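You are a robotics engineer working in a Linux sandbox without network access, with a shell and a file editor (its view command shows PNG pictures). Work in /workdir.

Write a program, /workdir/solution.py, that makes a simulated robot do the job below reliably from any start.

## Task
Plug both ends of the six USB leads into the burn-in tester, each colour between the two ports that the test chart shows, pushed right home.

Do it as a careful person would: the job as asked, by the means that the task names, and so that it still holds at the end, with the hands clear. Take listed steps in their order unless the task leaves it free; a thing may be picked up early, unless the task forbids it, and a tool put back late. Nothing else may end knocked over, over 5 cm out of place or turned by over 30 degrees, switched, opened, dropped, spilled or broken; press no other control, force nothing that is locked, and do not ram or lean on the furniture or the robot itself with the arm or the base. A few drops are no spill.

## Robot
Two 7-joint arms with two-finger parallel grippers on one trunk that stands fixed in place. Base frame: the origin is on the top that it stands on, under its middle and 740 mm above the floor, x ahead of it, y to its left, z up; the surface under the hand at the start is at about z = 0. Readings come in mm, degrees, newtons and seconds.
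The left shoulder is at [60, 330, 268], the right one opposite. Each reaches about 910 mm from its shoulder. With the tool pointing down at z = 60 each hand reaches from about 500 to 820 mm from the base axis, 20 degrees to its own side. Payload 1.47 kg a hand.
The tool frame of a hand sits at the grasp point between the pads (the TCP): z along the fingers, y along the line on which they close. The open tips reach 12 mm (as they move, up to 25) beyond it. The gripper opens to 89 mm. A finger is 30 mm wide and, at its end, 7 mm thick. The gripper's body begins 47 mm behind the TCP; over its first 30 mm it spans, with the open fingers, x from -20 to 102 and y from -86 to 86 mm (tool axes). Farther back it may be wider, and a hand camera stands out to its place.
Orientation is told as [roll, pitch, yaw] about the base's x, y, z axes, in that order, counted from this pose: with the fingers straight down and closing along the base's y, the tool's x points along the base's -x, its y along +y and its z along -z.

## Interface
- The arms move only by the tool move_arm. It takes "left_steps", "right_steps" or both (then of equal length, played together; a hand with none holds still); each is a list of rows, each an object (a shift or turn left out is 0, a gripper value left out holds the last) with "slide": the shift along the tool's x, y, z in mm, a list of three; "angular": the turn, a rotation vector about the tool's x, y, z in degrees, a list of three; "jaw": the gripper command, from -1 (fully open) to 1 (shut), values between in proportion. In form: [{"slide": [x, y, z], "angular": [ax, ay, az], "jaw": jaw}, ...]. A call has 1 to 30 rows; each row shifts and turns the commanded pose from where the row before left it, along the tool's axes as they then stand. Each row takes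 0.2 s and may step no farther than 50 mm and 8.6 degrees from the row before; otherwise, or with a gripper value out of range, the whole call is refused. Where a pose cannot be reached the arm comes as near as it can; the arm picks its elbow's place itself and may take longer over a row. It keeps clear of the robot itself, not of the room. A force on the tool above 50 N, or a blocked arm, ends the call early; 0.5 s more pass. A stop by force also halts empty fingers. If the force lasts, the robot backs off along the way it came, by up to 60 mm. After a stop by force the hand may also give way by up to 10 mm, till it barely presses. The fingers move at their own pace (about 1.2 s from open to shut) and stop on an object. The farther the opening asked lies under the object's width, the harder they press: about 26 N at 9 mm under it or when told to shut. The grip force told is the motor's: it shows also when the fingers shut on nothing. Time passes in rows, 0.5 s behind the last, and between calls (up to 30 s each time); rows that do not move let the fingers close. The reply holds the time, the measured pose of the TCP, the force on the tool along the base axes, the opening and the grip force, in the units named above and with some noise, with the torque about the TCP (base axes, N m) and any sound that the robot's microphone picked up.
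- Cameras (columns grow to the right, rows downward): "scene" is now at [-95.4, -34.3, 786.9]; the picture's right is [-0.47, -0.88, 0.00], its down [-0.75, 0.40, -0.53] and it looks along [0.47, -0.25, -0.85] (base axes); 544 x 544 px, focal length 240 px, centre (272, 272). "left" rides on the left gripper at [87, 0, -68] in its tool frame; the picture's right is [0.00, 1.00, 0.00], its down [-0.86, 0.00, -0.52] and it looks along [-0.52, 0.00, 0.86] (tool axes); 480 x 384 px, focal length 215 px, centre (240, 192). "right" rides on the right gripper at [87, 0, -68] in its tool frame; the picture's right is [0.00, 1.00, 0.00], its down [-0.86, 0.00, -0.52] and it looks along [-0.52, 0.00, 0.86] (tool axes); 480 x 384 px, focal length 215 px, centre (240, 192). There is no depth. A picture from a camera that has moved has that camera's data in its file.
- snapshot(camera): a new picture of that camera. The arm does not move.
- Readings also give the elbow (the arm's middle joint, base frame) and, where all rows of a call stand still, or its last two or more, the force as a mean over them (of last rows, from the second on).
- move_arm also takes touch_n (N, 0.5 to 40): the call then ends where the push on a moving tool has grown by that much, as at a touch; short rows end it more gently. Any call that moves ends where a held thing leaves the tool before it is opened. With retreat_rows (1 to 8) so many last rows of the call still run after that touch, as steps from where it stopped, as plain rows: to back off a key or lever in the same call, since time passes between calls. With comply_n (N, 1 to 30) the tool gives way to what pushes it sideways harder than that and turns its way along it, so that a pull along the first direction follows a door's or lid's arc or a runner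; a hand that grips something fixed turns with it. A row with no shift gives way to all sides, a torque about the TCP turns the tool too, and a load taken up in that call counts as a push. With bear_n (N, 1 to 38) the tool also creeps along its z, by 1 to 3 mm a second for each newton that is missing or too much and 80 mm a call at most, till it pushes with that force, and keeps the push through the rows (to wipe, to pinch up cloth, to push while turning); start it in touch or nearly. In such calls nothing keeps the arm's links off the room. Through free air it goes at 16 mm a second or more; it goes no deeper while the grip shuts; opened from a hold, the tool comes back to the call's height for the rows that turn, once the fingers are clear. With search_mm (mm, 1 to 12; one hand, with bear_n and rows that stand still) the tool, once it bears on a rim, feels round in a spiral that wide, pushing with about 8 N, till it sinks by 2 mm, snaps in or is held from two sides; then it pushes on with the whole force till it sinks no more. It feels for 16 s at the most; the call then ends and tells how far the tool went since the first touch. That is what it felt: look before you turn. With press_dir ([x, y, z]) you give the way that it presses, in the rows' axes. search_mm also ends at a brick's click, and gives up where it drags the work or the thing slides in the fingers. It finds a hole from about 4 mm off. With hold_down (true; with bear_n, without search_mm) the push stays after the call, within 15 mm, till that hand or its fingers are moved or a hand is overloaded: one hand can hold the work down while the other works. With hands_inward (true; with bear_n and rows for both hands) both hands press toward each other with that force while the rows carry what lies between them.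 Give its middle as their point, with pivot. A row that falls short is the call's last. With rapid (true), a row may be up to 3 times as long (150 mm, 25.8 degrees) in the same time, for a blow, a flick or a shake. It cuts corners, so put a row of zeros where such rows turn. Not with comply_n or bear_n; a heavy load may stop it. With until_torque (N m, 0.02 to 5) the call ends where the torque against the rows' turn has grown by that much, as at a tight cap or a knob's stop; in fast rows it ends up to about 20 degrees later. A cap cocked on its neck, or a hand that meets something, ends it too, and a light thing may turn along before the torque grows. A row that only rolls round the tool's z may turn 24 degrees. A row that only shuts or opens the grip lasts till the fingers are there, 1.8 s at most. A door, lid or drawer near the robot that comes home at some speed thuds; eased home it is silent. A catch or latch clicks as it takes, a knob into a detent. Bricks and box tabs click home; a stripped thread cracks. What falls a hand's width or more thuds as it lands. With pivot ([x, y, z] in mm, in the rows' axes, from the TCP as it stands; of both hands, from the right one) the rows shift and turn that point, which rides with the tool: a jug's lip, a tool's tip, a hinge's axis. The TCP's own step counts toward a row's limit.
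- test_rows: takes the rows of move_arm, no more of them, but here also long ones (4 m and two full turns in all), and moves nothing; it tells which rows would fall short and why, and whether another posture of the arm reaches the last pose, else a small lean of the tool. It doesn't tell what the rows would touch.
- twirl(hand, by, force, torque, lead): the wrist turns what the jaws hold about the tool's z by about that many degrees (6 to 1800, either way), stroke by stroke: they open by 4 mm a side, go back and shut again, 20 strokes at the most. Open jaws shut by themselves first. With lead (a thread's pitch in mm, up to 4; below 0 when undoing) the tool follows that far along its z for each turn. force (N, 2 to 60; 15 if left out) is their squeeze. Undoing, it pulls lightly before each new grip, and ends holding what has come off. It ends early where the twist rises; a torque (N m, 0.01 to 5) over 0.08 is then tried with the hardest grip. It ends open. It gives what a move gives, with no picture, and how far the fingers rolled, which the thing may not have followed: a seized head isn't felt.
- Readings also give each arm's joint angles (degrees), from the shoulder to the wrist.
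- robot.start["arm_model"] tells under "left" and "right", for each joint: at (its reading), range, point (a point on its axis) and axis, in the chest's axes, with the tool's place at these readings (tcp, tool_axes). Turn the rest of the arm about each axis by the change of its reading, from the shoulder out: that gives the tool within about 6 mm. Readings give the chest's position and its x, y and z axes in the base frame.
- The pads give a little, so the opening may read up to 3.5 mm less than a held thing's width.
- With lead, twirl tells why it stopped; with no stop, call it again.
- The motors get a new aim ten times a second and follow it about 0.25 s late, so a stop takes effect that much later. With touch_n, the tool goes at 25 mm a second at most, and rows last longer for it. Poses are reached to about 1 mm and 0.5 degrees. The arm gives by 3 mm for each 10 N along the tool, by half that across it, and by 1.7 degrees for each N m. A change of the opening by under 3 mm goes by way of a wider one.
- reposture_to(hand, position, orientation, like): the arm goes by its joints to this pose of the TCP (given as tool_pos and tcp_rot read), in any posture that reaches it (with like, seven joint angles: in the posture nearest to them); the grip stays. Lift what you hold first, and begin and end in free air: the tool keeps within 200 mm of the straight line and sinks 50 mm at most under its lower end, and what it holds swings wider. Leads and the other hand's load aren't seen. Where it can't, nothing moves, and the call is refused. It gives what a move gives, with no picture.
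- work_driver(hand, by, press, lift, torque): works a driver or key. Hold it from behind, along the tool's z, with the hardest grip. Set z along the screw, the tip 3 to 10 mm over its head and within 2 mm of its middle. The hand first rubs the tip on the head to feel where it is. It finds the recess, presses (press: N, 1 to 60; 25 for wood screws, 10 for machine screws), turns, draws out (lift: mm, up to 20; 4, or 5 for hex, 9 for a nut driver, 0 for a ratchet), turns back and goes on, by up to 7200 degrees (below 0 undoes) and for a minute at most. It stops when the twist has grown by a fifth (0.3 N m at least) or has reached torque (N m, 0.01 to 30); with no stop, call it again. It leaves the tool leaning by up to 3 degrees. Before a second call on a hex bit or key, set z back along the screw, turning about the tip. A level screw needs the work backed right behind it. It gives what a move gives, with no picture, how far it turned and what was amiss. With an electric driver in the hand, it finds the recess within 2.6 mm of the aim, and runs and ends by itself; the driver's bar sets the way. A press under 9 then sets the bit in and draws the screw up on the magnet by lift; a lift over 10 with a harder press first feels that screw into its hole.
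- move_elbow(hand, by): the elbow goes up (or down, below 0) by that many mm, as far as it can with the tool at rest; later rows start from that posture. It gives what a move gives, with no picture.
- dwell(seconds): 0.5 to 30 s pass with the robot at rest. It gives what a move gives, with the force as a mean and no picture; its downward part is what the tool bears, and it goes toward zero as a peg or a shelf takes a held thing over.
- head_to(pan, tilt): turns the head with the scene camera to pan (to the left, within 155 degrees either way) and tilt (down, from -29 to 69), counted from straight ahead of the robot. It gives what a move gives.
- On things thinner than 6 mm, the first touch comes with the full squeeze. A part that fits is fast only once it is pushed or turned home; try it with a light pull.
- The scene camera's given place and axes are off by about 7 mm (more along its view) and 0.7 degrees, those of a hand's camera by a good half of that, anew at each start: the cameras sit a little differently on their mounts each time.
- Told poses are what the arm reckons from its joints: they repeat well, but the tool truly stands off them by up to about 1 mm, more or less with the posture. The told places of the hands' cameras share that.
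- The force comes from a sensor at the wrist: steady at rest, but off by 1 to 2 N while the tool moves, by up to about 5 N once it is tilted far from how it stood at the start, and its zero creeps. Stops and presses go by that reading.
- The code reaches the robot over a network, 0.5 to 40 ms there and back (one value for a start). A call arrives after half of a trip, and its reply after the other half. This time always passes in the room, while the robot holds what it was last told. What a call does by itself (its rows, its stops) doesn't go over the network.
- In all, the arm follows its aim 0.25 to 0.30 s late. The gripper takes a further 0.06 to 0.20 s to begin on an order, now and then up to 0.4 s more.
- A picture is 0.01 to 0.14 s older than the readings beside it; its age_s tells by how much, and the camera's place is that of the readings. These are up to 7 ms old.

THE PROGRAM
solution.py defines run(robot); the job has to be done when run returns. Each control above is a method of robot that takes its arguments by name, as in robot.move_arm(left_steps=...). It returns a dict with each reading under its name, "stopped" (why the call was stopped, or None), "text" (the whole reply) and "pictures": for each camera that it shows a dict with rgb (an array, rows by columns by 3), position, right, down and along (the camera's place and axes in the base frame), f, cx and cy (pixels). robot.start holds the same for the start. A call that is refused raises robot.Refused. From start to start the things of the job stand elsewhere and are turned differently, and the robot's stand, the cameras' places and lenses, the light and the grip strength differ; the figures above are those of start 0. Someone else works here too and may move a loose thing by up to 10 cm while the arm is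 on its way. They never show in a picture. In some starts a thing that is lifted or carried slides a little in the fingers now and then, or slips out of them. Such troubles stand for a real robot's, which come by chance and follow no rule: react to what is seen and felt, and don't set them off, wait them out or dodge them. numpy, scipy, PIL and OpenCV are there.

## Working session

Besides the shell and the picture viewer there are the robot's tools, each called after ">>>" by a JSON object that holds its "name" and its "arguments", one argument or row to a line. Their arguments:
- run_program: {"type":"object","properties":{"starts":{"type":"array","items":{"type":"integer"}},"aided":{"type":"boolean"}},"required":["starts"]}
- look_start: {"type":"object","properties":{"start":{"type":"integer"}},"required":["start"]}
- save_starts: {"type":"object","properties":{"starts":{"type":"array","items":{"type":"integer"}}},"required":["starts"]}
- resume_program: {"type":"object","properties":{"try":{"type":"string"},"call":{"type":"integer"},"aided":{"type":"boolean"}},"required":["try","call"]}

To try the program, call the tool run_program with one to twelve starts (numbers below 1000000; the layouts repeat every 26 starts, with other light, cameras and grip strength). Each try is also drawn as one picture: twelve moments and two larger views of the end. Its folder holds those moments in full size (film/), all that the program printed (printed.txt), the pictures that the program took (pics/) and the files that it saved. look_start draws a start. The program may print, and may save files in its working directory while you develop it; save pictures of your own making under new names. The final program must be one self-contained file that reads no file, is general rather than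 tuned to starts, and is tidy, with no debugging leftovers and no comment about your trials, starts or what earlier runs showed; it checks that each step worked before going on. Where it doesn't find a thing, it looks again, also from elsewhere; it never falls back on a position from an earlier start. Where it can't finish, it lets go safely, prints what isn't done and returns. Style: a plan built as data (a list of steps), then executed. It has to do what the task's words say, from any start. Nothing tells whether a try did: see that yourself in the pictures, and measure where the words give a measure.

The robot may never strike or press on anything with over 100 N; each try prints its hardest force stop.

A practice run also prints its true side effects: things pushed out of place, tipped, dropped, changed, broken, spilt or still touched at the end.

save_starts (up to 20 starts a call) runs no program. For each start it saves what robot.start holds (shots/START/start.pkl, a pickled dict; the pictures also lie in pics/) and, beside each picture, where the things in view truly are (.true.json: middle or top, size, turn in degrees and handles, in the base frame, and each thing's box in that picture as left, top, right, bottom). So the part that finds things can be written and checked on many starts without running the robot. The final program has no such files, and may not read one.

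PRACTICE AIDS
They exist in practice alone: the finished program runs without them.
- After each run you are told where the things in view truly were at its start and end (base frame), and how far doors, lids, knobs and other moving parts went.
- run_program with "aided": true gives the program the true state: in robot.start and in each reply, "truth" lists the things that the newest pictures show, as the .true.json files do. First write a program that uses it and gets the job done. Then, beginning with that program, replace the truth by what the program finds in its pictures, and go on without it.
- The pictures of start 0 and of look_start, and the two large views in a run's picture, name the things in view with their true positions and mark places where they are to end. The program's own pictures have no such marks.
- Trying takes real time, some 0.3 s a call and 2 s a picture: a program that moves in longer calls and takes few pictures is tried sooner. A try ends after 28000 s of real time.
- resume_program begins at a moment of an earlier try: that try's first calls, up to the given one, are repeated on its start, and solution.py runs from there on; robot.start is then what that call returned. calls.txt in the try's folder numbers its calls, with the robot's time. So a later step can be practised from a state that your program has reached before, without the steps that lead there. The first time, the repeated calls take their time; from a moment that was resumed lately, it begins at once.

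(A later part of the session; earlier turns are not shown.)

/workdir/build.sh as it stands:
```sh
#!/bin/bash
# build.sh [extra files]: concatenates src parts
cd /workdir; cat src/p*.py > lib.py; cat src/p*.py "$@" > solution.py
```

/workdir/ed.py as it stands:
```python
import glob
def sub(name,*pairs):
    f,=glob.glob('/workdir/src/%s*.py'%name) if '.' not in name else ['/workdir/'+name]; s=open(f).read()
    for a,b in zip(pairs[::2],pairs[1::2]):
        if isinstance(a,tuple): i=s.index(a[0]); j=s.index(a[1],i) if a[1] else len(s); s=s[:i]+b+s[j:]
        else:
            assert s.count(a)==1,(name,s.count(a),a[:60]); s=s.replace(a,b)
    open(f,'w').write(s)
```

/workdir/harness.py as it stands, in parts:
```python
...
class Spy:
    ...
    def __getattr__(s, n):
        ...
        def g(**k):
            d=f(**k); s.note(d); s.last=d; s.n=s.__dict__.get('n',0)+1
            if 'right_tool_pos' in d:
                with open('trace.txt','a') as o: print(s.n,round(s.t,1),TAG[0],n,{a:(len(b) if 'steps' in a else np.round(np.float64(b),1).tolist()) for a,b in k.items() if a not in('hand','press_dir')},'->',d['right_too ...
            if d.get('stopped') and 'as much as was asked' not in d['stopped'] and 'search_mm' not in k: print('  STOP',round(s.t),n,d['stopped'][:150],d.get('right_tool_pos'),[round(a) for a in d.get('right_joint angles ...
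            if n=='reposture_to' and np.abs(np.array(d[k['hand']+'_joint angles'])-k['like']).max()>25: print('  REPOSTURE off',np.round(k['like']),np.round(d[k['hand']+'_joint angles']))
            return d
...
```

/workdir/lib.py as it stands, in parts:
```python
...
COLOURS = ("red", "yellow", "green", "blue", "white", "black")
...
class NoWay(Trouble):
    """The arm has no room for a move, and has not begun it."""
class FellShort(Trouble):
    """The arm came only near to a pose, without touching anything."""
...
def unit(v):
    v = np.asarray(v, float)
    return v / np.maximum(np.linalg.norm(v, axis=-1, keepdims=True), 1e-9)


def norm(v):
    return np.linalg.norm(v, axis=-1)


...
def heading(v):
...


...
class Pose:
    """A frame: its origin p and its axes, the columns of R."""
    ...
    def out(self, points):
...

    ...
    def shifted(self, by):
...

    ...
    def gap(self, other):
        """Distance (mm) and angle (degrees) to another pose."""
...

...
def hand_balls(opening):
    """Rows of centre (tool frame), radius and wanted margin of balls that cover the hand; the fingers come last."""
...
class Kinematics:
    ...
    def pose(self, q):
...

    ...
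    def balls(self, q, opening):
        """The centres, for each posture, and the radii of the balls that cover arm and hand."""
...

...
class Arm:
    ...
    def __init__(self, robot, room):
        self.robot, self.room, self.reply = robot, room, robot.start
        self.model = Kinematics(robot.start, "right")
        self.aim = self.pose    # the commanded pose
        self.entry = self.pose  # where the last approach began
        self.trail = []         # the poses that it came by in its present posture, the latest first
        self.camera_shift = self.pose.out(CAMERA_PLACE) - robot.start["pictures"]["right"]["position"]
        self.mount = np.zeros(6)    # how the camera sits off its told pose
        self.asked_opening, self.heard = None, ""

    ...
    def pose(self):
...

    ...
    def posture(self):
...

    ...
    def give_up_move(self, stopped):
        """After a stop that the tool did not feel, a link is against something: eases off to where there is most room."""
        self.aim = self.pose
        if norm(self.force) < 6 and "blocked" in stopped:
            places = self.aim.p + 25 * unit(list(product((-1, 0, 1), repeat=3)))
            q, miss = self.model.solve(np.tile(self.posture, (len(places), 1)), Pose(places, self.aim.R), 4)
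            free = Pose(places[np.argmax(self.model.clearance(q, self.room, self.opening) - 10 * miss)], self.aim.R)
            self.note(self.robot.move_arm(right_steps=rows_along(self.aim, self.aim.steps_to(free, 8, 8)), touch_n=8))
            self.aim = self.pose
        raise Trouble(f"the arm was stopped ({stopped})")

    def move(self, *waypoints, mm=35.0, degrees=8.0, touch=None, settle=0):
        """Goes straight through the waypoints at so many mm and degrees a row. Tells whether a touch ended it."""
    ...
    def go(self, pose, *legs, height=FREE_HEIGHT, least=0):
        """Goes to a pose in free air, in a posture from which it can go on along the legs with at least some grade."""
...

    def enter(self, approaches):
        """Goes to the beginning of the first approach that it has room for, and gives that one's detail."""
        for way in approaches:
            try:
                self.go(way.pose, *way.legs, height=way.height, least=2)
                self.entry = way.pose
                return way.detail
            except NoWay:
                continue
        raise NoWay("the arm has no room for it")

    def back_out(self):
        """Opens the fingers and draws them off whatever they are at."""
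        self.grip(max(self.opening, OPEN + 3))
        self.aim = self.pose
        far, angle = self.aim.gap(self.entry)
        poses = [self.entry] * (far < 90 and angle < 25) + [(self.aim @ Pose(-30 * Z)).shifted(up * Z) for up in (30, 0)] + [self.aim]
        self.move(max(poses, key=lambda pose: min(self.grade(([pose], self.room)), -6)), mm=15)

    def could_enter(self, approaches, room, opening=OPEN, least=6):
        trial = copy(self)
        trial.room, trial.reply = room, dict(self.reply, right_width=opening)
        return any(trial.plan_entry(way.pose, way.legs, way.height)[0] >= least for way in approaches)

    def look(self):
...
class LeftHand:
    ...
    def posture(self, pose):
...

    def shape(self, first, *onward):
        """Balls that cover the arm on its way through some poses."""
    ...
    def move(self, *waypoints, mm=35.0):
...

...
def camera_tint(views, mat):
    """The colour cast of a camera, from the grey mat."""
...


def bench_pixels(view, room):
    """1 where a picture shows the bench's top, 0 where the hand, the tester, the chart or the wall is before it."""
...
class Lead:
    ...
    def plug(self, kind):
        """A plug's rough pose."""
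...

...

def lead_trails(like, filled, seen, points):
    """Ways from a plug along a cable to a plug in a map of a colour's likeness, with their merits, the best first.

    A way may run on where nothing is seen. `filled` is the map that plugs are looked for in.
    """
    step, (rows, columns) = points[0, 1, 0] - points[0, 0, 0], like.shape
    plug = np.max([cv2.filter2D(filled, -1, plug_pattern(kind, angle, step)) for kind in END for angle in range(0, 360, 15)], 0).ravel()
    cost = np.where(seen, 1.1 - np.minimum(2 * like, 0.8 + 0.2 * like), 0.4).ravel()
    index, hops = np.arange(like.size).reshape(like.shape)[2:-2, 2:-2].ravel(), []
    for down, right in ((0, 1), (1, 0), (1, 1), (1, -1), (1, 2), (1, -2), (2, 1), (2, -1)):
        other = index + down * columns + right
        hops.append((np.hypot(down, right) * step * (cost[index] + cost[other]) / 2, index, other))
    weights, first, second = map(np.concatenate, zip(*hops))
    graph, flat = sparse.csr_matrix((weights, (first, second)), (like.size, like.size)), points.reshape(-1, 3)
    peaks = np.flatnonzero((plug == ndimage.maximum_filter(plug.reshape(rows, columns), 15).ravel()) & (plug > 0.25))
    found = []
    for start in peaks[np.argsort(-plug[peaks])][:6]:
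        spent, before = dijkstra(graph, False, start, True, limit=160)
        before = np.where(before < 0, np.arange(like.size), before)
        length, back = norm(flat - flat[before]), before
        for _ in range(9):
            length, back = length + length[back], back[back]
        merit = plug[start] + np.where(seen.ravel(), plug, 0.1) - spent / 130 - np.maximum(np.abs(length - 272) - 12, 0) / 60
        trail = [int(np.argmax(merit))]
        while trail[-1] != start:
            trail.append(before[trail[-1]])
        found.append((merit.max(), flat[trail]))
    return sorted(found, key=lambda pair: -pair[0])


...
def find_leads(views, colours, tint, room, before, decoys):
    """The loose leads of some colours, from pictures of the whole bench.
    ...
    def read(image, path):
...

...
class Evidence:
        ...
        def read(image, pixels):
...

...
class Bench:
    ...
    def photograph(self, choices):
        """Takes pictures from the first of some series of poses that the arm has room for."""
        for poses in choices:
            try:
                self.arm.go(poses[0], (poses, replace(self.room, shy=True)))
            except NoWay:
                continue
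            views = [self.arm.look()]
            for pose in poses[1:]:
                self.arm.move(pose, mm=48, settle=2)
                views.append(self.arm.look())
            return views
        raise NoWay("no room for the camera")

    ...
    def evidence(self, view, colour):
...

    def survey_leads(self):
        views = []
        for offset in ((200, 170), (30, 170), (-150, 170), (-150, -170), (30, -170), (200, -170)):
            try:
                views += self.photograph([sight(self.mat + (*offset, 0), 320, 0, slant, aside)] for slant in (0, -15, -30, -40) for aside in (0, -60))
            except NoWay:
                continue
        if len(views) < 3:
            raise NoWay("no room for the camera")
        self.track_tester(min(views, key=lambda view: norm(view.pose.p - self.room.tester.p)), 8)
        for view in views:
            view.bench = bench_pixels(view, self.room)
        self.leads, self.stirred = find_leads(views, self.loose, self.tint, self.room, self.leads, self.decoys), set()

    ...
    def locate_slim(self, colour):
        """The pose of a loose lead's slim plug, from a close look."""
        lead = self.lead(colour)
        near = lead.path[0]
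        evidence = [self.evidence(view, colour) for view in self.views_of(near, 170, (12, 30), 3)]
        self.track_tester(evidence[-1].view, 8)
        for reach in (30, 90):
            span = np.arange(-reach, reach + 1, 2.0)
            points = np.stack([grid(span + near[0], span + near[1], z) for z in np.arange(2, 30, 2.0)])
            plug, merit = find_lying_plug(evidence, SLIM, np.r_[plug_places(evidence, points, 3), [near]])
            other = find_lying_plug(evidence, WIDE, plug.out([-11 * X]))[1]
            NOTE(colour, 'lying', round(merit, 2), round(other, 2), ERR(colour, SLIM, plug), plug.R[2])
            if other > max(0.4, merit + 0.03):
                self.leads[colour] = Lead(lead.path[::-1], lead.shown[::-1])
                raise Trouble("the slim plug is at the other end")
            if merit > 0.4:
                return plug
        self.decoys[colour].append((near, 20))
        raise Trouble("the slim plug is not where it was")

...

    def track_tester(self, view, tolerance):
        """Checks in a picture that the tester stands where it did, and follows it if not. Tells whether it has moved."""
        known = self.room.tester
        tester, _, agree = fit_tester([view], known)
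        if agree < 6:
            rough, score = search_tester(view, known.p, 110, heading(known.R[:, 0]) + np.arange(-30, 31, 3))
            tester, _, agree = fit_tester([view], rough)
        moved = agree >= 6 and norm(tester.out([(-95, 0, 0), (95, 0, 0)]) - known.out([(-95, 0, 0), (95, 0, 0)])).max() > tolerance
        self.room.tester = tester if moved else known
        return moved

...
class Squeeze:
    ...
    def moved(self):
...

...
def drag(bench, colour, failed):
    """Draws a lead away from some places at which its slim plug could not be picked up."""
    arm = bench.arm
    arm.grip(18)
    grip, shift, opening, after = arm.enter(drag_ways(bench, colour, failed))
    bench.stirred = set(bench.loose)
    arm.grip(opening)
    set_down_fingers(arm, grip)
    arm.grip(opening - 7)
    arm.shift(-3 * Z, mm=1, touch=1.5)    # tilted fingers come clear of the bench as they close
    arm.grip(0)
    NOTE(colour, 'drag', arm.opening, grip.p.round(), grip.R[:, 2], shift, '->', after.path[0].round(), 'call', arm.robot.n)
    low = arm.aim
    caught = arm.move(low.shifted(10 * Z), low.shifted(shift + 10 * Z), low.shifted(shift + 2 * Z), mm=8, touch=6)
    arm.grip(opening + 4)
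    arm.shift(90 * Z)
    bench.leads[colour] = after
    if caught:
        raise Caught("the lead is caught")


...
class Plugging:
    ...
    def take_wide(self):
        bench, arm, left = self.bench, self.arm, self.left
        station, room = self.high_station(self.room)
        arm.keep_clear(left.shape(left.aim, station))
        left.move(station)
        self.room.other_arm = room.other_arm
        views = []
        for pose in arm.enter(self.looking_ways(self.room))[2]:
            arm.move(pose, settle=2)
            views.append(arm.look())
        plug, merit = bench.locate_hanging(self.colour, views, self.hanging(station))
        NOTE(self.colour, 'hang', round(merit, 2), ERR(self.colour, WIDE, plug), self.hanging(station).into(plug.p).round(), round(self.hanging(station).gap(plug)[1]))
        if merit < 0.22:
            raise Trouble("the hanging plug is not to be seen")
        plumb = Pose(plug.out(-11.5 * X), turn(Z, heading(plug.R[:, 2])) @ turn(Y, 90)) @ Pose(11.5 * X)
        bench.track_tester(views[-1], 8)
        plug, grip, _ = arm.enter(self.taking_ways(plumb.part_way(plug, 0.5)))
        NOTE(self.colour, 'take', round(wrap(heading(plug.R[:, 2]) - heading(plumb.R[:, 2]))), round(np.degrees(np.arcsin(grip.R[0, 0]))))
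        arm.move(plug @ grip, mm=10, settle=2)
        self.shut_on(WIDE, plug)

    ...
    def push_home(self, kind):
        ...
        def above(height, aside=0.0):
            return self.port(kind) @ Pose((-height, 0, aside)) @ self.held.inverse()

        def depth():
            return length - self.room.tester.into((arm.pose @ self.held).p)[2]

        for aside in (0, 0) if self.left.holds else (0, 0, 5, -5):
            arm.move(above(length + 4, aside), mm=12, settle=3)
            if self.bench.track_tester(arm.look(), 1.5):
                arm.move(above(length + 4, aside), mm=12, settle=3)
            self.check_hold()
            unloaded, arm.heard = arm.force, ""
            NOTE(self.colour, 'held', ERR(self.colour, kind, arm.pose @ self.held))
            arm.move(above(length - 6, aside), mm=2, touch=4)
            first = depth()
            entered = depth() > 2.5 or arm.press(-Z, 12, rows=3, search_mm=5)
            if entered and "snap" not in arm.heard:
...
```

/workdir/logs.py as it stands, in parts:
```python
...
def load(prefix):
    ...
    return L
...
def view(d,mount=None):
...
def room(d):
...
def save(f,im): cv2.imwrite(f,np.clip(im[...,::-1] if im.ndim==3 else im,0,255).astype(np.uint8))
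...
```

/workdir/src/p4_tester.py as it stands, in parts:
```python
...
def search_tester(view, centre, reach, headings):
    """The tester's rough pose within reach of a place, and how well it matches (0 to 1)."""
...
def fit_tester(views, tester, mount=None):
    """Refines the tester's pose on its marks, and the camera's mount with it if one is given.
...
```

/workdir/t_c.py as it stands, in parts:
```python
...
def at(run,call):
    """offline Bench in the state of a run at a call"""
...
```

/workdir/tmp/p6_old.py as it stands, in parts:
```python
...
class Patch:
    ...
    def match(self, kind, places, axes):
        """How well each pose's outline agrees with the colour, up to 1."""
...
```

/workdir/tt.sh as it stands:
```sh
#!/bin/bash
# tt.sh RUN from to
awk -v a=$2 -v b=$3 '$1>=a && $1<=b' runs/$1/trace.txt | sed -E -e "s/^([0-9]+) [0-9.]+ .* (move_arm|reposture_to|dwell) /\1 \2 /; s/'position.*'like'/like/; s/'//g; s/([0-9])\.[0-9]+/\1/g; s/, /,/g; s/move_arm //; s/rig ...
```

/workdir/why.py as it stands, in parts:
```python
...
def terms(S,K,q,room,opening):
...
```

View /workdir/tmp/a.png

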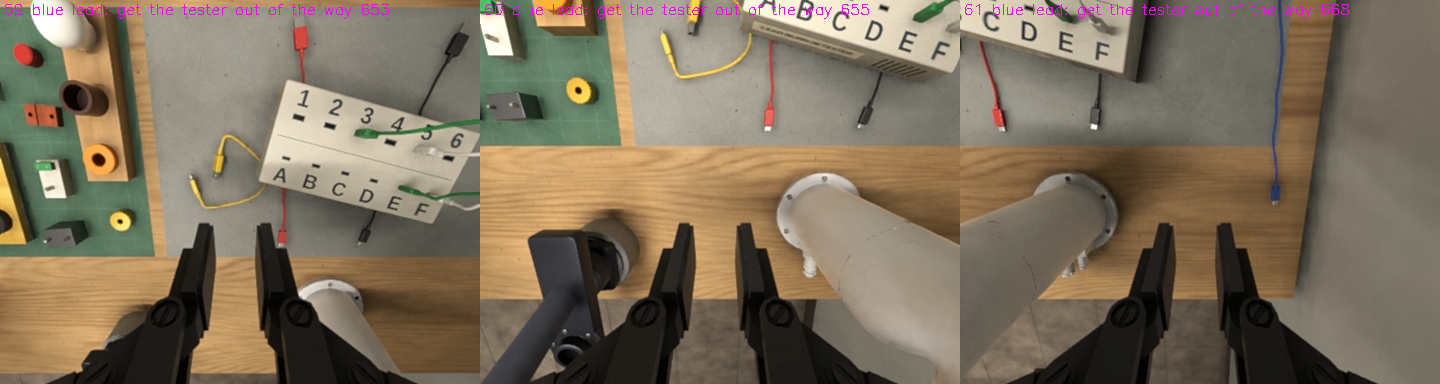

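```bash
cd /workdir; export OMP_NUM_THREADS=1 OPENBLAS_NUM_THREADS=1; cat > t_stat.py <<'E'
import glob,re,sys,numpy as np
for k in ('wide','slim'):
    A=[];H=[]
    for f in sorted(f for a in sys.argv[1:] for f in glob.glob('runs/%s*/notes.txt'%a)):
        L=open(f).read().split('\n'); prev=None
        for i,l in enumerate(L):
            m=re.match(r"(\w+) %s (\S+) (\S+) \['(.*)'\] \[(.*)\]"%k,l)
            if m:
                h=re.search(r'held \[(.*)\]',L[i-1]); ok='snap' in m[4]
                if prev!=m[1]: A.append((float(m[2]),ok)); H+=[[*map(float,h[1].split()),float(m[2])]] if h else []
                if not ok and prev!=m[1]: print(f[5:17],re.sub(' +',' ',l+' | '+L[i-1]+' | '+L[i+2][:40]))
                prev=None if ok else m[1]
    A=np.array(A);H=np.array(H); print(k,len(A),'direct',(A[:,0]>2).sum(),'fail',(A[:,1]==0).sum(),'held med',np.median(H,0),'sd',H.std(0).round(1),'direct',H[H[:,3]>2].mean(0).round(1),'not',H[H[:,3]<2].mean(0).round(1))
E
python t_stat.py 034 035 036; cat > t1.py <<'E'
from t_c import *
import logs
b=at('036_start144',560); L=logs.load('036_start144'); tint=camera_tint([logs.view(d,L[-1]['mount']) for d in L[1:7]],b.mat); before={}
lt=S.lead_trails; fe=S.fit_ends; IM=[]
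def t(like,filled,seen,points):
    r=lt(like,filled,seen,points); print([(round(m,2),p[[0,-1],:2].round().tolist()) for m,p in r]); IM.append(np.dstack([like*255+30*~seen,filled*255,filled*255]).astype(np.float32)[::-1]); return r
def f(e,p): r=fe(e,p); print('  fit',p[0],round(r[1],2)); return r
S.lead_trails=t; S.fit_ends=f
for i in (58,):
    V=[logs.view(d) for d in L[i:i+6]]; b.room.tester=Pose(*L[i+6]['tester'])
    for v in V: v.bench=bench_pixels(v,b.room)
    before=find_leads(V,['black','yellow'],tint,b.room,before,b.decoys)
logs.save('tmp/a.png',cv2.resize(np.hstack(IM),None,fx=1.6,fy=1.6))
E
python t1.py | sed 's/np.float64//g' | cut -c1-460
```

```text
035_start110 black wide -0.1 3.2 [''] [-0. 5.5] | black held [-1.1 0.1 -1.8] t1 | black wide 2.3 10.1 [''] [2.7 5. ]
036_start144 green wide 0.8 4.9 [''] [1.3 5.2] | green held [-2.5 -0.2 -0. ] t2 | green wide 5.1 13.4 [''] [0. 5.3]
036_start144 yellow wide 3.6 14.2 [''] [-0.5 0.6] | yellow held [-4.4 -1.3 -7.5] t15 | yellow take 180 30
036_start151 black wide -0.4 3.7 [''] [-4.8 -4.1] | black held [-1. -0.6 -2.4] t2 | black wide 3.5 10.5 [''] [0.4 7.4]
wide 114 direct 67 fail 4 held med [-1.4 -0.1 -0.3  2.6] sd [0.8 0.5 1.1 1.6] direct [-1.4 -0.1 -0.4  3.5] not [-1.2 -0.1 -0.2  0.7]
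036_start144 yellow slim -1.2 13.7 [''] [4.4 2.1] | yellow held [0.7 0.1 0.3] t1 | yellow slim 4.5 13.2 [''] [-0.8 0.5]
slim 114 direct 6 fail 1 held med [ 0.3  0.1 -0.1 -0.2] sd [96.4 18.7 10.3  1.4] direct [-63.2  12.   -7.    2.4] not [-24.3   4.8  -2.8  -0.4]
[((0.75), [[412.0, -268.0], [462.0, -454.0]]), ((0.64), [[466.0, -456.0], [408.0, -282.0]]), ((0.61), [[426.0, -438.0], [202.0, -380.0]]), ((0.37), [[200.0, -380.0], [398.0, -324.0]]), ((0.28), [[200.0, -380.0], [380.0, -426.0]]), ((0.03), [[322.0, -158.0], [386.0, -372.0]])]
  fit [ 412.  -268.1    4. ] 0.84
  fit [ 462.  -454.1    4. ] 0.59
  fit [ 466.  -456.1    4. ] 0.6
  fit [ 408.  -282.1    4. ] 0.84
  fit [ 426.  -438.1    4. ] 0.69
  fit [ 202.  -380.1    4. ] 1.05
  fit [ 200.  -380.1    4. ] 0.9
  fit [ 398.  -324.1    4. ] 0.69
  fit [ 200.  -380.1    4. ] 0.94
  fit [ 380.  -426.1    4. ] 0.73
[((0.32), [[262.0, -360.0], [318.0, -150.0]]), ((0.23), [[346.0, -318.0], [284.0, -114.0]]), ((-0.11), [[316.0, -150.0], [254.0, -160.0]])]
  fit [ 262.  -360.1    4. ] 0.65
  fit [ 318.  -150.1    4. ] 0.73
  fit [ 346.  -318.1    4. ] 0.42
  fit [ 284.  -114.1    4. ] 0.62
```

View /workdir/tmp/a.png

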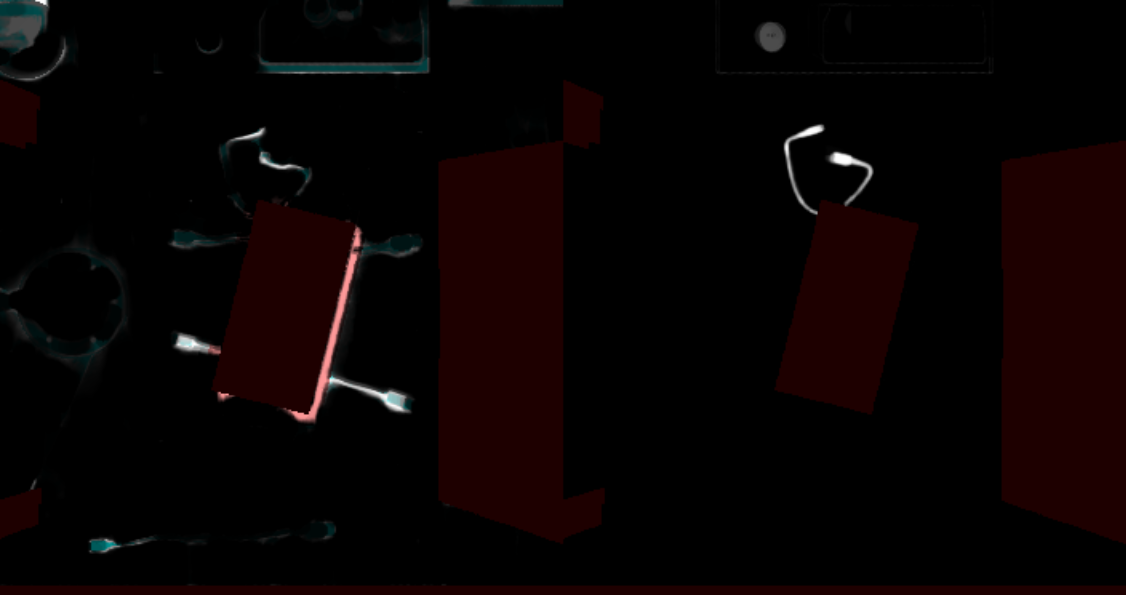

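```bash
cd /workdir; export OMP_NUM_THREADS=1 OPENBLAS_NUM_THREADS=1; cat > e1.py <<'E'
from ed import sub
sub('p7',("    def track_tester(","        moved = "),'''    def track_tester(self, views, tolerance):
        """Checks in pictures that the tester stands where it did, and follows it if not. Tells whether it has moved."""
        known = self.room.tester
        tester, _, agree = fit_tester(views, known)
        if agree < 6:
            nearest = min(views, key=lambda view: norm(view.pose.p - known.p))
            rough, _ = search_tester(nearest, known.p, 110, heading(known.R[:, 0]) + np.arange(-30, 31, 3))
            tester, _, agree = fit_tester(views, rough)
''',"self.track_tester(min(views, key=lambda view: norm(view.pose.p - self.room.tester.p)), 8)","self.track_tester(views, 2.5)",
"self.track_tester(evidence[-1].view, 8)","self.track_tester([item.view for item in evidence], 8)")
sub('p8c',"track_tester(views[-1], 8)","track_tester(views, 8)","track_tester(arm.look(), 1.5)","track_tester([arm.look()], 1.5)")
sub('p6a',"def lead_trails(",'''def grid_graph(cost, step):
    """The graph of hops between the cells of a map of the cost for each mm."""
    index, hops = np.arange(cost.size).reshape(cost.shape)[2:-2, 2:-2].ravel(), []
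    for down, right in ((0, 1), (1, 0), (1, 1), (1, -1), (1, 2), (1, -2), (2, 1), (2, -1)):
        other = index + down * cost.shape[1] + right
        hops.append((np.hypot(down, right) * step * (cost.flat[index] + cost.flat[other]) / 2, index, other))
    weights, first, second = map(np.concatenate, zip(*hops))
    return sparse.csr_matrix((weights, (first, second)), (cost.size, cost.size))


def lead_trails(''',
("    cost = np.where(seen, 1.1","    peaks = "),'''    cost, flat = np.where(seen, 1.1 - np.minimum(2 * like, 0.8 + 0.2 * like), 0.4), points.reshape(-1, 3)
    graphs = [grid_graph(cost + toll * seen * (like < 0.1), step) for toll in (0, 8)]    # the toll bars short cuts across a curled lead
''',"    for start in peaks[np.argsort(-plug[peaks])][:6]:","    for graph, start in product(graphs, peaks[np.argsort(-plug[peaks])][:6]):")
sub('t_all.py',"        for v in V: v.bench","        t2,_,ag=fit_tester(V,R.tester); g=T.get('burn-in tester'); out+=['T%.1f/%.1f'%(norm((t2.p-g['centre'])[:2]),norm((R.tester.p-g['centre'])[:2]))]*int(t2.gap(R.tester)[0]>2) if g else []; R.tester=t2\n        for v in V: v.bench")
E
python e1.py; ./build.sh harness.py; (python t_all.py 035 036 > tmp/all.txt 2>&1 &) ; cat runs/036_start145/printed.txt | cut -c1-130; sed -n '/^def fit_tester/,/^def /p' src/p4_tester.py
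```

```text
black lead: bring the slim plug within reach: the lead is caught 81
green lead: pick it up: the slim plug is not where it was 396
red lead: bring the slim plug within reach: the arm fell short of its way 565
red lead: bring the slim plug within reach: the arm fell short of its way 611
white lead: get the tester out of the way: there is no place for the tester 647
white lead: get the tester out of the way: there is no place for the tester 681
red lead: bring the slim plug within reach: the arm fell short of its way 724
red lead: bring the slim plug within reach: the arm fell short of its way 773
white lead: get the tester out of the way: there is no place for the tester 812
white lead: get the tester out of the way: there is no place for the tester 844
red lead: bring the slim plug within reach: the arm fell short of its way 884
red lead: bring the slim plug within reach: the arm fell short of its way 929
white lead: get the tester out of the way: there is no place for the tester 967
white lead: get the tester out of the way: there is no place for the tester 1000
red lead: bring the slim plug within reach: the arm fell short of its way 1040
red lead: bring the slim plug within reach: the arm fell short of its way 1092
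white lead: get the tester out of the way: there is no place for the tester 1129
white lead: get the tester out of the way: there is no place for the tester 1163
red lead: bring the slim plug within reach: the arm fell short of its way 1206
white lead: get the tester out of the way: there is no place for the tester 1243
Not done: the red lead is not plugged in at both ends.
Not done: the white lead is not plugged in at both ends.
def fit_tester(views, tester, mount=None):
    """Refines the tester's pose on its marks, and the camera's mount with it if one is given.

    Gives the pose, the mount and the number of marks that agree.
    """
    free_mount, agree = mount is not None, 0
    for reach in (8, 3):
        marks = [match_marks(view, tester, reach) for view in views]
        if sum(len(places) for places, _ in marks) < 4:
            return tester, mount, 0

        def misses(x):
            pose = tester.nudged(x[:6])
            if free_mount:
                for view in views:
                    view.pose = view.told.nudged(x[6:])
            return np.concatenate([view.project(pose.out(places)) - pixels for view, (places, pixels) in zip(views, marks)])

        def residuals(x):
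            pose = tester.nudged(x[:6])
            upright = np.r_[(pose.p[2] - TESTER_SIZE[2] - 0.3) / 0.8, pose.R[:2, 2] / 0.006]
            return np.r_[misses(x).ravel() / 0.3, upright, x[6:] / np.repeat([4.0, 0.5], 3)[:len(x) - 6]]

        x = least_squares(residuals, np.r_[np.zeros(6), mount if free_mount else []], loss="soft_l1", f_scale=1.5).x
        agree = int((norm(misses(x)) < 1.2).sum())
        tester, mount = tester.nudged(x[:6]), x[6:] if free_mount else None
    return tester, mount, agree
```

```bash
cd /workdir; ./tt.sh 036_start145 559 568; ./tt.sh 036_start145 609 612; ./tt.sh 036_start145 723 724; ./tt.sh 036_start145 68 82; grep 'drag\|lying' runs/036_start145/notes.txt | cut -c1-130 | tr -s ' ' | head -20
```

```text
559 {R2} -> [415,-493,280] [0,15,179] q [-24,-27,-3,138,6,56,-30] F [-0,0,0] w 17   
560 RP {like: [-14,-25,-1,134,-22,33,-17]} -> [517,-490,371] [33,24,-156] q [-14,-25,-2,134,-22,34,-17] F [-0,0,0] w 17   
561 RP {like: [-4,-22,-0,129,-52,11,-3]} -> [596,-349,470] [62,27,-118] q [-5,-23,1,130,-52,12,-4] F [0,0,0] w 17   
562 RP {like: [7,-12,-6,122,-87,-19,11]} -> [589,-165,464] [71,21,-74] q [7,-13,-6,122,-86,-20,11] F [-0,0,0] w 17   
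563 RP {like: [20,-2,-13,114,-122,-51,26]} -> [457,-77,351] [48,20,-42] q [9,-2,-2,115,-122,-52,26] F [-0,0,0] w 17   
564 RP {like: [33,8,-20,106,-158,-83,42]} -> [327,-174,280] [0,25,-36] q [32,8,-20,107,-158,-83,43] F [-0,-0,0] w 17   
565 {R9} -> [161,-271,105] [-0,25,-36] q [24,-6,-27,157,-166,-50,22] F [-0,0,0] w 17   
566 {R1} -> [161,-271,105] [-0,25,-36] q [24,-6,-27,157,-166,-50,22] F [-0,0,0] w 25   
567 {R1} -> [161,-271,105] [-0,25,-36] q [24,-6,-27,157,-166,-50,22] F [-0,0,0] w 25   
568 {L1} -> [161,-271,105] [-0,25,-36] q [24,-6,-27,157,-166,-50,22] F [-0,0,0] w 25 L [471,429,509] [-0,4,-0] 24 [-16,-44,3,160,4,-26,-92]   
609 RP {like: [18,-2,-5,113,-119,-52,16]} -> [431,-32,371] [53,13,-29] q [13,-3,-1,114,-119,-53,16] F [-0,0,0] w 17   
610 RP {like: [38,8,-27,106,-157,-83,41]} -> [327,-173,280] [0,25,-36] q [36,8,-24,107,-158,-84,42] F [0,0,0] w 17   
611 {R8} -> [159,-272,105] [0,25,-36] q [27,-7,-32,158,-167,-50,23] F [-0,0,0] w 17   
612 {R1} -> [159,-272,105] [0,25,-36] q [27,-7,-32,158,-167,-50,23] F [-0,0,0] w 25   
723 RP {like: [33,8,-21,106,-158,-83,42]} -> [326,-173,279] [0,24,-35] q [32,8,-20,107,-159,-83,43] F [-0,0,0] w 17   
724 {R9} -> [159,-271,104] [0,24,-35] q [24,-6,-27,158,-166,-50,22] F [-0,0,0] w 17   
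68 RP {like: [22,-18,-33,132,113,-29,-27]} -> [457,-585,299] [-49,7,59] q [22,-19,-34,133,114,-29,-27] F [0,1,-0] w 17   
69 RP {like: [41,-18,-56,123,149,-48,-14]} -> [385,-530,241] [-18,-13,17] q [41,-18,-56,124,149,-48,-15] F [0,0,0] w 17   
70 RP {like: [41,-16,-71,112,164,-73,-7]} -> [283,-545,280] [-0,0,-17] q [42,-17,-72,113,163,-73,-6] F [-0,0,0] w 17   
71 {R7} -> [174,-439,95] [-0,0,-17] q [17,-29,-44,162,151,-44,16] F [0,0,-0] w 17   
72 {R1} -> [174,-439,95] [-0,0,-17] q [17,-29,-44,162,151,-44,16] F [0,0,-0] w 14   
73 {R5} -> [174,-439,41] [-0,0,-17] q [25,-16,-56,164,152,-28,13] F [0,0,-0] w 14   
74 {R7,touch_n: 3} -> [175,-440,25] [-0,0,-17] q [34,-10,-66,163,155,-23,9] F [0,0,0] w 14  stopped in row 7 (right hand): the force on the tool changed by as much as was
75 {R1} -> [174,-439,26] [-0,0,-17] q [32,-11,-64,163,154,-24,9] F [0,0,-0] w 14   
76 {R1} -> [174,-439,26] [-0,0,-17] q [32,-11,-64,163,154,-24,9] F [0,0,0] w 8   
77 {R3,touch_n: 1} -> [174,-439,25] [-0,0,-17] q [33,-10,-66,163,155,-23,9] F [0,0,0] w 8  stopped in row 3 (right hand): the force on the tool changed by as much as was 
78 {R1} -> [174,-439,24] [-0,0,-17] q [33,-10,-66,163,155,-23,9] F [0,0,0] w 3   
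79 {R22,touch_n: 6} -> [254,-560,33] [-0,0,-17] q [77,-31,-113,137,133,-40,18] F [0,0,1] w 2  stopped in row 22 (right hand): the force on the tool changed by as much as 
80 {R1} -> [253,-560,33] [-0,0,-17] q [77,-30,-113,137,133,-40,18] F [0,0,1] w 18   
81 {R3} -> [254,-559,122] [-0,-0,-17] q [58,-25,-92,132,147,-51,5] F [0,0,0] w 18   
82 {R1} -> [254,-560,122] [-0,-0,-17] q [58,-26,-92,132,146,-52,5] F [0,0,-0] w 25   
black drag 3.1 [ 174. -440. 26.] [ 0. 0. -1.] [ 80. -120. 0.] -> [ 181. -511. 4.] call 78
blue lying 0.61 0.35 [0.8 0.3 0.6] t86 [-0. 0. 1.]
black lying 0.59 0.37 [ 0.3 -0.2 1.8] t90 [-0. 0. 1.]
yellow lying 0.64 0.35 [-0.2 0.6 1. ] t90 [-0. -0. 1.]
green lying 0.39 0.17 [ 0.2 -0.4 2. ] t90 [-0. -0. 1.]
green lying 0.39 0.17 None [-0. -0. 1.]
green lying 0.72 0.36 [ 0.7 -0.1 1.4] t90 [-0. 0. 1.]
```

```bash
cd /workdir; export OMP_NUM_THREADS=1 OPENBLAS_NUM_THREADS=1; cat > t1.py <<'E'
from t_c import *
import re,glob
b=at('036_start145',565); a=b.arm; why.terms(S,a.model,a.posture[None],b.room,18)
F=S._cl(a.model,a.posture[None],b.room,18); print([(n,round(f.min()),int(f.argmin())) for n,f in zip(['room','floor','column','self','pole','polefoot'],F)])
c,r=a.model.balls(a.posture[None],18); print(c[0][14+F[2].argmin()])
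rec=[]
for f in sorted(glob.glob('runs/03[1-6]_*/trace.txt')):
    Q=np.array([(int(l.split()[0]),*eval(re.search(r' q (\[.*?\])',l).group(1))) for l in open(f)]); q=np.radians(Q[:,1:]); F=S._cl(a.model,q,b.room,18); c,r=a.model.balls(q,18)
    i,j=np.unravel_index(F[2].argmin(),F[2].shape); rec.append((round(F[2].min()),f[5:17],int(Q[i,0]),int(j+14),round(c[i,j+14,2])))
print(sorted(rec)[:8])
E
python t1.py; cat tmp/all.txt
```

```text
[('room', 79, 37), ('floor', 116, 28), ('column', 15, 9), ('self', 5, 12), ('pole', 171, 2), ('polefoot', 188, 32)]
[ 156.9 -320.   156.4]
[(-1, '036_start145', 73, 32, 103), (1, '036_start138', 533, 32, 86), (2, '031_start110', 148, 23, 121), (4, '034_start107', 552, 23, 121), (4, '035_start110', 149, 23, 118), (4, '036_start148', 334, 23, 120), (5, '035_start119', 84, 32, 106), (7, '031_start124', 168, 30, 121)]
035_start104 n=12 T0.8/7.0
```

```bash
cd /workdir; export OMP_NUM_THREADS=1 OPENBLAS_NUM_THREADS=1; cat > t1.py <<'E'
from t_c import *
import re,glob
b=at('036_start145',565); a=b.arm; rec={}
for f in sorted(glob.glob('runs/03[1-6]_*/trace.txt')):
    Q=np.array([(int(l.split()[0]),*eval(re.search(r' q (\[.*?\])',l).group(1))) for l in open(f)]); q=np.radians(Q[:,1:]); c,r=a.model.balls(q,18)
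    D=norm(c[:,14:,None]-c[:,None,:7])-r[14:,None]-r[:7]
    for j in range(D.shape[1]):
        i,k=np.unravel_index(D[:,j].argmin(),D[:,j].shape); rec.setdefault(j+14,[]).append((round(D[i,j,k]),f[5:9]+f[14:17],int(Q[i,0]),int(k)))
for j,v in rec.items():
    if min(v)[0]<50: print(j,sorted(v)[:5])
print(hand_balls(18)[6])
E
python t1.py | tr -d "'"
```

```text
14 [(31, 034_117, 322, 3), (33, 031_104, 409, 0), (33, 031_105, 879, 1), (33, 036_148, 703, 1), (34, 034_115, 468, 0)]
15 [(37, 034_115, 468, 0), (38, 031_104, 409, 0), (45, 036_148, 79, 0), (46, 031_117, 1327, 0), (49, 031_105, 879, 1)]
16 [(24, 031_104, 175, 0), (27, 031_117, 996, 2), (36, 034_115, 201, 2), (43, 036_148, 703, 2), (44, 031_105, 374, 2)]
17 [(32, 036_152, 301, 3), (34, 031_110, 360, 3), (35, 035_110, 434, 3), (35, 036_138, 533, 0), (35, 036_148, 79, 0)]
18 [(26, 035_113, 912, 2), (29, 035_108, 558, 2), (30, 036_155, 498, 2), (31, 031_115, 194, 2), (31, 034_115, 193, 2)]
19 [(19, 035_113, 912, 2), (30, 035_108, 558, 2), (31, 036_155, 498, 2), (32, 031_115, 194, 2), (32, 034_115, 193, 2)]
20 [(33, 035_113, 912, 2), (35, 036_149, 612, 2), (39, 034_107, 63, 0), (40, 036_138, 21, 2), (41, 031_110, 60, 0)]
21 [(48, 031_116, 709, 2), (50, 036_149, 179, 2), (52, 036_138, 530, 0), (53, 036_145, 1207, 1), (59, 035_119, 82, 0)]
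22 [(37, 031_115, 173, 0), (40, 034_115, 47, 0), (49, 035_119, 19, 2), (50, 036_149, 612, 2), (50, 036_154, 240, 1)]
23 [(31, 031_115, 173, 0), (34, 034_115, 47, 0), (37, 035_119, 19, 2), (41, 036_145, 18, 2), (46, 036_138, 517, 0)]
24 [(29, 035_119, 19, 2), (32, 036_138, 21, 2), (33, 031_115, 173, 0), (34, 036_145, 18, 2), (35, 034_115, 47, 0)]
25 [(32, 031_116, 717, 2), (33, 036_145, 1094, 1), (36, 036_155, 74, 2), (47, 031_117, 948, 1), (59, 036_149, 179, 2)]
26 [(27, 031_116, 717, 2), (31, 036_145, 1094, 1), (32, 036_155, 74, 2), (45, 031_117, 948, 1), (49, 036_149, 179, 2)]
28 [(45, 031_115, 173, 0), (47, 036_154, 531, 1), (48, 034_115, 47, 0), (51, 035_113, 828, 1), (60, 036_149, 612, 2)]
29 [(39, 036_149, 612, 1), (45, 031_110, 519, 2), (47, 035_108, 825, 1), (48, 031_124, 496, 0), (48, 036_154, 240, 0)]
30 [(28, 036_149, 44, 0), (30, 035_119, 59, 0), (31, 035_108, 114, 0), (34, 031_124, 496, 0), (35, 035_117, 589, 2)]
31 [(31, 036_149, 44, 0), (37, 031_110, 519, 2), (37, 031_124, 496, 0), (39, 035_117, 589, 2), (39, 035_119, 59, 0)]
32 [(43, 036_155, 74, 2), (45, 031_116, 717, 2), (46, 036_145, 1094, 1), (52, 035_113, 75, 1), (53, 031_117, 948, 1)]
33 [(39, 036_155, 74, 2), (41, 031_116, 717, 2), (44, 036_145, 1094, 1), (49, 035_113, 75, 1), (50, 036_138, 530, 0)]
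35 [(43, 035_108, 825, 1), (46, 036_154, 240, 0), (47, 036_149, 44, 0), (52, 035_113, 515, 0), (53, 031_110, 519, 2)]
44 [(49, 036_154, 240, 0), (50, 035_108, 236, 1), (55, 035_113, 893, 0), (59, 036_149, 612, 1), (66, 031_110, 519, 2)]
[ 87.  -8. -76.  17.   5.]
```

```bash
cd /workdir; export OMP_NUM_THREADS=1 OPENBLAS_NUM_THREADS=1; cat > e1.py <<'E'
from ed import sub
sub('p3',"        self.trail = []  ","        self.balked = []        # where the latest approaches that went wrong began\n        self.trail = []  ",
'''most room."""
        self.aim = self.pose
''','''most room."""
        self.aim, self.balked = self.pose, self.balked[-9:] + [self.entry] * 2
''',
"""                self.aim = self.pose
                raise FellShort("the arm fell""","""                self.aim, self.balked = self.pose, self.balked[-9:] + [self.entry]
                raise FellShort("the arm fell""",
("    def enter(","    def back_out"),'''    def untried(self, approaches):
        return (way for way in approaches if sum(np.hypot(*way.pose.gap(pose)) < 15 for pose in self.balked) < 2)

    def enter(self, approaches):
        """Goes to the beginning of the first approach that it has room for, and gives that one's detail."""
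        for way in self.untried(approaches):
            self.entry = way.pose
            with suppress(NoWay, FellShort):
                self.go(way.pose, *way.legs, height=way.height, least=2)
                return way.detail
        self.entry = self.aim
        raise NoWay("the arm has no room for it")

''',"[0] >= least for way in approaches)","[0] >= least for way in self.untried(approaches))")
sub('p7',"            if merit > 0.4:\n","            if merit > (0.33 if norm(plug.out(-11 * X) - near) < 8 else 0.4):\n",
"""                self.arm.go(poses[0], (poses, replace(self.room, shy=True)))
            except NoWay:""","""                self.arm.go(poses[0], (poses, replace(self.room, shy=True)))
            except (NoWay, FellShort):""")
sub('p8b',"    low = arm.aim\n","    low, unloaded = arm.aim, arm.force\n",
"    caught = arm.move(low.shifted(10 * Z), low.shifted(shift + 10 * Z), low.shifted(shift + 2 * Z), mm=8, touch=6)\n",
"    touched = arm.move(low.shifted(10 * Z), low.shifted(shift + 10 * Z), low.shifted(shift + 2 * Z), mm=8, touch=6)\n    caught = touched and (unloaded - arm.force) @ unit(shift) > 2\n")
E
python e1.py; cat > t_home.py <<'E'
import sys
from logs import *
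for r in sorted(r for a in sys.argv[1:] for r in glob.glob('runs/%s*'%a)):
    T={t['name']:t for d in load(r[5:])[-3:] for t in d['truth'] or []}; t=T.get('burn-in tester')
    if t: print(r[5:],t['foot_top_z'],*['%s:'%k+' '.join('%d/%d'%(T[n]['foot_top_z'][0],T[n]['tilt']) if n in T else '--' for n in ['%s %s plug'%(c,k) for c in COLOURS]) for k in('wide','slim')])
E
python t_home.py 035 036; cat tmp/all.txt
```

```text
035_start119 [0.0, 52.0] wide:0/90 -1/87 0/90 -- 0/90 0/90 slim:0/90 0/90 0/90 0/87 0/90 0/90
036_start152 [0.0, 50.0] wide:39/0 -- 39/0 -- 39/0 39/1 slim:43/0 43/2 43/1 0/90 43/1 43/2
035_start104 n=12 T0.8/7.0
035_start108 n=23 8:red[4, 19, 6] T0.7/1.8
035_start110 n=21 
```

```bash
cd /workdir; export OMP_NUM_THREADS=1 OPENBLAS_NUM_THREADS=1; sed -i 's/load(r\[5:\])\[-3:\]/load(r[5:])/' t_home.py; python t_home.py 035 036; cat tmp/all.txt
```

```text
035_start104 [0.0, 50.0] wide:39/1 39/1 39/1 39/0 39/1 40/3 slim:43/1 43/2 43/1 43/2 43/2 43/0
035_start108 [0.0, 52.0] wide:0/90 39/1 40/1 40/1 41/1 40/0 slim:0/93 43/1 45/1 44/2 45/3 44/0
035_start110 [0.0, 50.0] wide:39/0 39/1 40/7 39/2 39/1 39/1 slim:43/1 43/1 43/1 43/0 43/1 43/5
035_start113 [0.0, 50.0] wide:39/1 39/1 39/0 39/1 39/0 39/3 slim:43/1 43/5 43/2 43/2 43/2 43/1
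035_start117 [0.0, 50.0] wide:39/1 39/0 39/0 39/0 39/1 39/3 slim:43/1 43/2 43/2 43/2 43/2 43/2
035_start119 [0.0, 52.0] wide:0/90 -1/87 0/90 0/90 0/90 0/90 slim:0/90 0/90 0/90 0/87 0/90 0/90
036_start132 [0.0, 50.0] wide:39/1 39/2 39/1 39/1 39/1 39/0 slim:43/1 43/2 43/1 43/1 43/2 43/1
036_start135 [0.0, 51.0] wide:0/90 40/0 40/1 40/0 40/1 39/3 slim:0/90 44/3 44/2 44/3 44/3 44/1
036_start138 [0.0, 50.0] wide:39/0 39/1 39/1 39/0 39/0 53/0 slim:43/3 43/2 43/2 43/2 43/3 0/90
036_start144 [0.0, 50.0] wide:39/1 39/1 39/1 39/1 39/0 39/1 slim:43/2 43/0 43/2 43/1 43/2 43/1
036_start145 [0.0, 51.0] wide:0/90 40/1 40/1 40/0 -1/85 40/5 slim:0/90 44/2 44/1 44/2 0/90 44/2
036_start149 [0.0, 52.0] wide:0/92 40/1 40/1 40/1 41/1 42/3 slim:0/90 43/3 45/1 44/2 46/4 44/1
036_start151 [0.0, 50.0] wide:39/0 39/1 39/1 39/0 39/0 39/0 slim:43/2 43/2 43/1 43/1 43/1 43/2
036_start152 [0.0, 50.0] wide:39/0 39/0 39/0 0/90 39/0 39/1 slim:43/0 43/2 43/1 0/90 43/1 43/2
036_start153 [0.0, 50.0] wide:39/0 39/1 41/1 39/0 39/1 39/0 slim:43/2 43/2 43/2 43/2 43/2 43/3
036_start154 [0.0, 50.0] wide:39/0 39/0 39/1 39/1 39/1 39/0 slim:43/1 43/2 43/1 43/0 43/1 43/1
036_start155 [0.0, 50.0] wide:39/0 39/0 39/0 39/0 39/1 0/90 slim:43/2 43/1 43/1 43/1 43/2 --
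035_start104 n=12 T0.8/7.0
035_start108 n=23 8:red[4, 19, 6] T0.7/1.8
035_start110 n=21 
```

```bash
cd /workdir; export OMP_NUM_THREADS=1 OPENBLAS_NUM_THREADS=1; python - <<'E'
from logs import *
for r,n in (('036_start153','green wide plug'),('036_start149','white slim plug'),('036_start149','black wide plug')):
    print([(i,t['foot_top_z'][0],t['centre'][2],t['tilt']) for i,d in enumerate(load(r)) for t in d['truth'] or [] if t['name']==n and 30<t['centre'][2]<70][:14])
E
grep -n 'green' runs/036_start153/notes.txt | cut -c1-80; grep 'green lead: push the wide' runs/036_start153/trace.txt | cut -d' ' -f1 | xargs
```

```text
[(80, 40.0, 58.0, 2), (81, 41.0, 58.0, 1), (82, 41.0, 58.0, 1), (83, 41.0, 58.0, 1)]
[(55, 55.0, 69.0, 1), (56, 45.0, 60.0, 7), (59, 45.0, 60.0, 7), (60, 45.0, 60.0, 7), (61, 45.0, 60.0, 7), (62, 45.0, 60.0, 7), (64, 45.0, 60.0, 5), (65, 45.0, 60.0, 5), (66, 45.0, 60.0, 5), (67, 45.0, 60.0, 5), (68, 45.0, 60.0, 5), (69, 45.0, 60.0, 5), (70, 45.0, 60.0, 5), (71, 45.0, 60.0, 5)]
[(79, 41.0, 59.0, 1), (82, 42.0, 60.0, 3), (86, 42.0, 60.0, 3), (95, 42.0, 60.0, 3), (97, 42.0, 60.0, 3), (104, 42.0, 60.0, 3), (106, 42.0, 60.0, 3), (113, 42.0, 60.0, 3), (115, 42.0, 60.0, 3), (122, 42.0, 60.0, 3), (124, 42.0, 60.0, 3), (131, 42.0, 60.0, 3), (133, 42.0, 60.0, 3), (140, 42.0, 60.0, 3)]
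41:green drag 12.4 [308.  -3.  26.] [ 0.  0. -1.] [  0. -80.   0.] -> [304. -83.
42:green lying 0.68 0.33 [ 0.8 -0.7  1.4] t90 [0. 0. 1.]
43:green hang 0.6 [-2.2 -0.4 -1.3] t2 [ 2. -6.  0.] 15
44:green take 0 30
45:green held [-2.1 -0.3 -0.5] t1
46:green wide 2.4 10.3 ['snap'] [0.5 0.8]
47:green held [-0.   0.3 -0.9] t1
48:green slim -0.2 6.9 ['snap'] [-0.1 -3.1]
551 553 554 555 556 557 558 559 560
```

```bash
cd /workdir; awk '$1>=551 && $1<=560' runs/036_start153/trace.txt | sed -E 's/.*move_arm//; s/q \[[^]]*\]//' | cut -c1-190; echo; n=$(grep 'black lead: push the wide' runs/036_start149/trace.txt | sed -E 's/.*move_arm//; s/q \[[^]]*\]//' | cut -c1-190); echo "$n"; grep -h ' wide .*snap' runs/03[456]_*/notes.txt | awk '{printf "%s ", $4}' | tr ' ' '\n' | sort -n | xargs;  grep -h ' slim .*snap' runs/03[456]_*/notes.txt | awk '{printf "%s ", $4}' | tr ' ' '\n' | sort -n | xargs
```

```text
 {'right_steps': 6} -> [420.2, -261.2, 97.2] [0.0, -30.1, -163.2]  F [1.06, 0.4, 0.39] w 16.8   
 {'right_steps': 5, 'touch_n': 4.0} -> [420.3, -260.8, 90.0] [0.0, -30.1, -163.2]  F [1.0, 0.5, 0.2] w 16.3  stopped in row 5 (right hand): the force on the tool changed by as much as was as
 {'right_steps': 3, 'bear_n': 12.0, 'search_mm': 5.0} -> [422.4, -260.6, 81.9] [0.0, -32.5, -164.1]  F [0.4, 1.16, 7.68] w 16.0  stopped in row 3 (right hand): it sank and bears again, or is
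 {'right_steps': 6, 'bear_n': 22.0} -> [422.8, -260.3, 81.0] [0.2, -33.3, -164.3]  F [-5.48, -0.26, 19.82] w 16.0 snap  
 {'right_steps': 3, 'bear_n': 18.0} -> [422.7, -260.4, 81.1] [0.2, -33.1, -164.2]  F [-5.48, -0.3, 18.71] w 16.0   
 {'right_steps': 2} -> [422.4, -260.7, 81.8] [-0.1, -32.6, -164.1]  F [1.0, 0.9, 4.1] w 16.0   
 {'right_steps': 2} -> [422.4, -260.6, 81.7] [0.0, -32.6, -164.2]  F [1.1, -0.2, 3.1] w 16.0   
 {'right_steps': 1} -> [421.6, -260.3, 82.0] [0.0, -32.6, -164.2]  F [0.61, 0.89, 2.74] w 24.8   
 {'right_steps': 12} -> [491.3, -239.5, 261.8] [-0.1, -32.6, -164.1]  F [0.4, 0.41, 0.54] w 25.2   

 {'right_steps': 6} -> [397.3, -372.6, 97.8] [0.1, -30.3, 172.9]  F [0.86, 0.73, 1.58] w 15.9   
 {'right_steps': 4} -> [396.6, -371.7, 99.5] [0.1, -30.3, 172.9]  F [0.92, 0.7, 1.41] w 15.9   
 {'right_steps': 5, 'touch_n': 4.0} -> [396.8, -372.1, 91.1] [0.1, -30.3, 173.0]  F [0.8, 1.0, 1.9] w 15.9  stopped in row 5 (right hand): the force on the tool changed by as much as was ask
 {'right_steps': 6, 'bear_n': 22.0} -> [397.8, -372.3, 82.0] [0.4, -31.0, 172.7]  F [-2.55, 1.15, 14.05] w 15.9 snap  
 {'right_steps': 3, 'bear_n': 18.0} -> [397.5, -372.1, 82.4] [0.5, -30.7, 172.7]  F [-3.42, 0.47, 18.39] w 15.9   
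 {'right_steps': 2} -> [397.3, -371.8, 82.6] [0.8, -30.4, 172.5]  F [0.6, 0.0, 5.1] w 15.9   
 {'right_steps': 2} -> [396.9, -371.8, 83.0] [0.7, -30.2, 172.6]  F [2.2, 1.2, 2.2] w 15.9   
 {'right_steps': 1} -> [396.3, -371.9, 82.6] [0.7, -30.2, 172.6]  F [1.25, 0.89, 1.92] w 24.8   
 {'right_steps': 12} -> [468.3, -381.4, 263.8] [0.7, -30.2, 172.5]  F [0.78, 0.71, 1.76] w 24.8   
9.7 10.2 10.3 10.4 10.5 10.6 10.7 10.9 11.0 11.0 11.1 11.1 11.2 11.3 11.3 11.3 11.3 11.3 11.3 11.3 11.3 11.4 11.4 11.4 11.4 11.4 11.4 11.4 11.4 11.5 11.5 11.5 11.5 11.6 11.6 11.6 11.6 11.6 11.7 11.7 11.7 11.7 11.7 11.7 11.7 11.8 11.8 11.8 11.8 11.9 11.9 11.9 12.0 12.0 12.0 12.0 12.0 12.0 12.0 12.0 12.0 12.0 12.0 12.0 12.0 12.0 12.0 12.1 12.1 12.1 12.1 12.1 12.1 12.1 12.2 12.2 12.2 12.2 12.2 12.2 12.3 12.3 12.3 12.3 12.3 12.3 12.3 12.3 12.3 12.3 12.4 12.4 12.5 12.5 12.5 12.5 12.5 12.5 12.5 12.6 12.7 12.7 12.8 12.8 12.8 12.9 13.1 13.3 13.3 13.3 13.3 13.5 13.8 14.4
-2.6 3.7 4.0 4.3 4.5 4.5 4.6 4.6 4.8 4.8 4.8 5.0 5.0 5.0 5.1 5.2 5.2 5.3 5.3 5.4 5.4 5.4 5.5 5.6 5.7 5.7 5.7 5.7 5.7 5.7 5.7 5.8 5.8 5.8 5.8 5.9 6.0 6.0 6.0 6.0 6.0 6.1 6.1 6.1 6.1 6.1 6.1 6.1 6.1 6.2 6.2 6.2 6.3 6.4 6.4 6.4 6.4 6.5 6.5 6.5 6.6 6.6 6.6 6.6 6.6 6.6 6.7 6.7 6.7 6.8 6.8 6.8 6.8 6.9 6.9 6.9 6.9 6.9 6.9 7.0 7.0 7.0 7.0 7.0 7.1 7.1 7.1 7.2 7.2 7.2 7.2 7.2 7.3 7.3 7.4 7.4 7.5 7.6 7.6 7.7 7.7 7.7 8.0 8.1 8.2 8.3 8.3 8.5 8.8 8.8 9.0 9.0 9.1
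```

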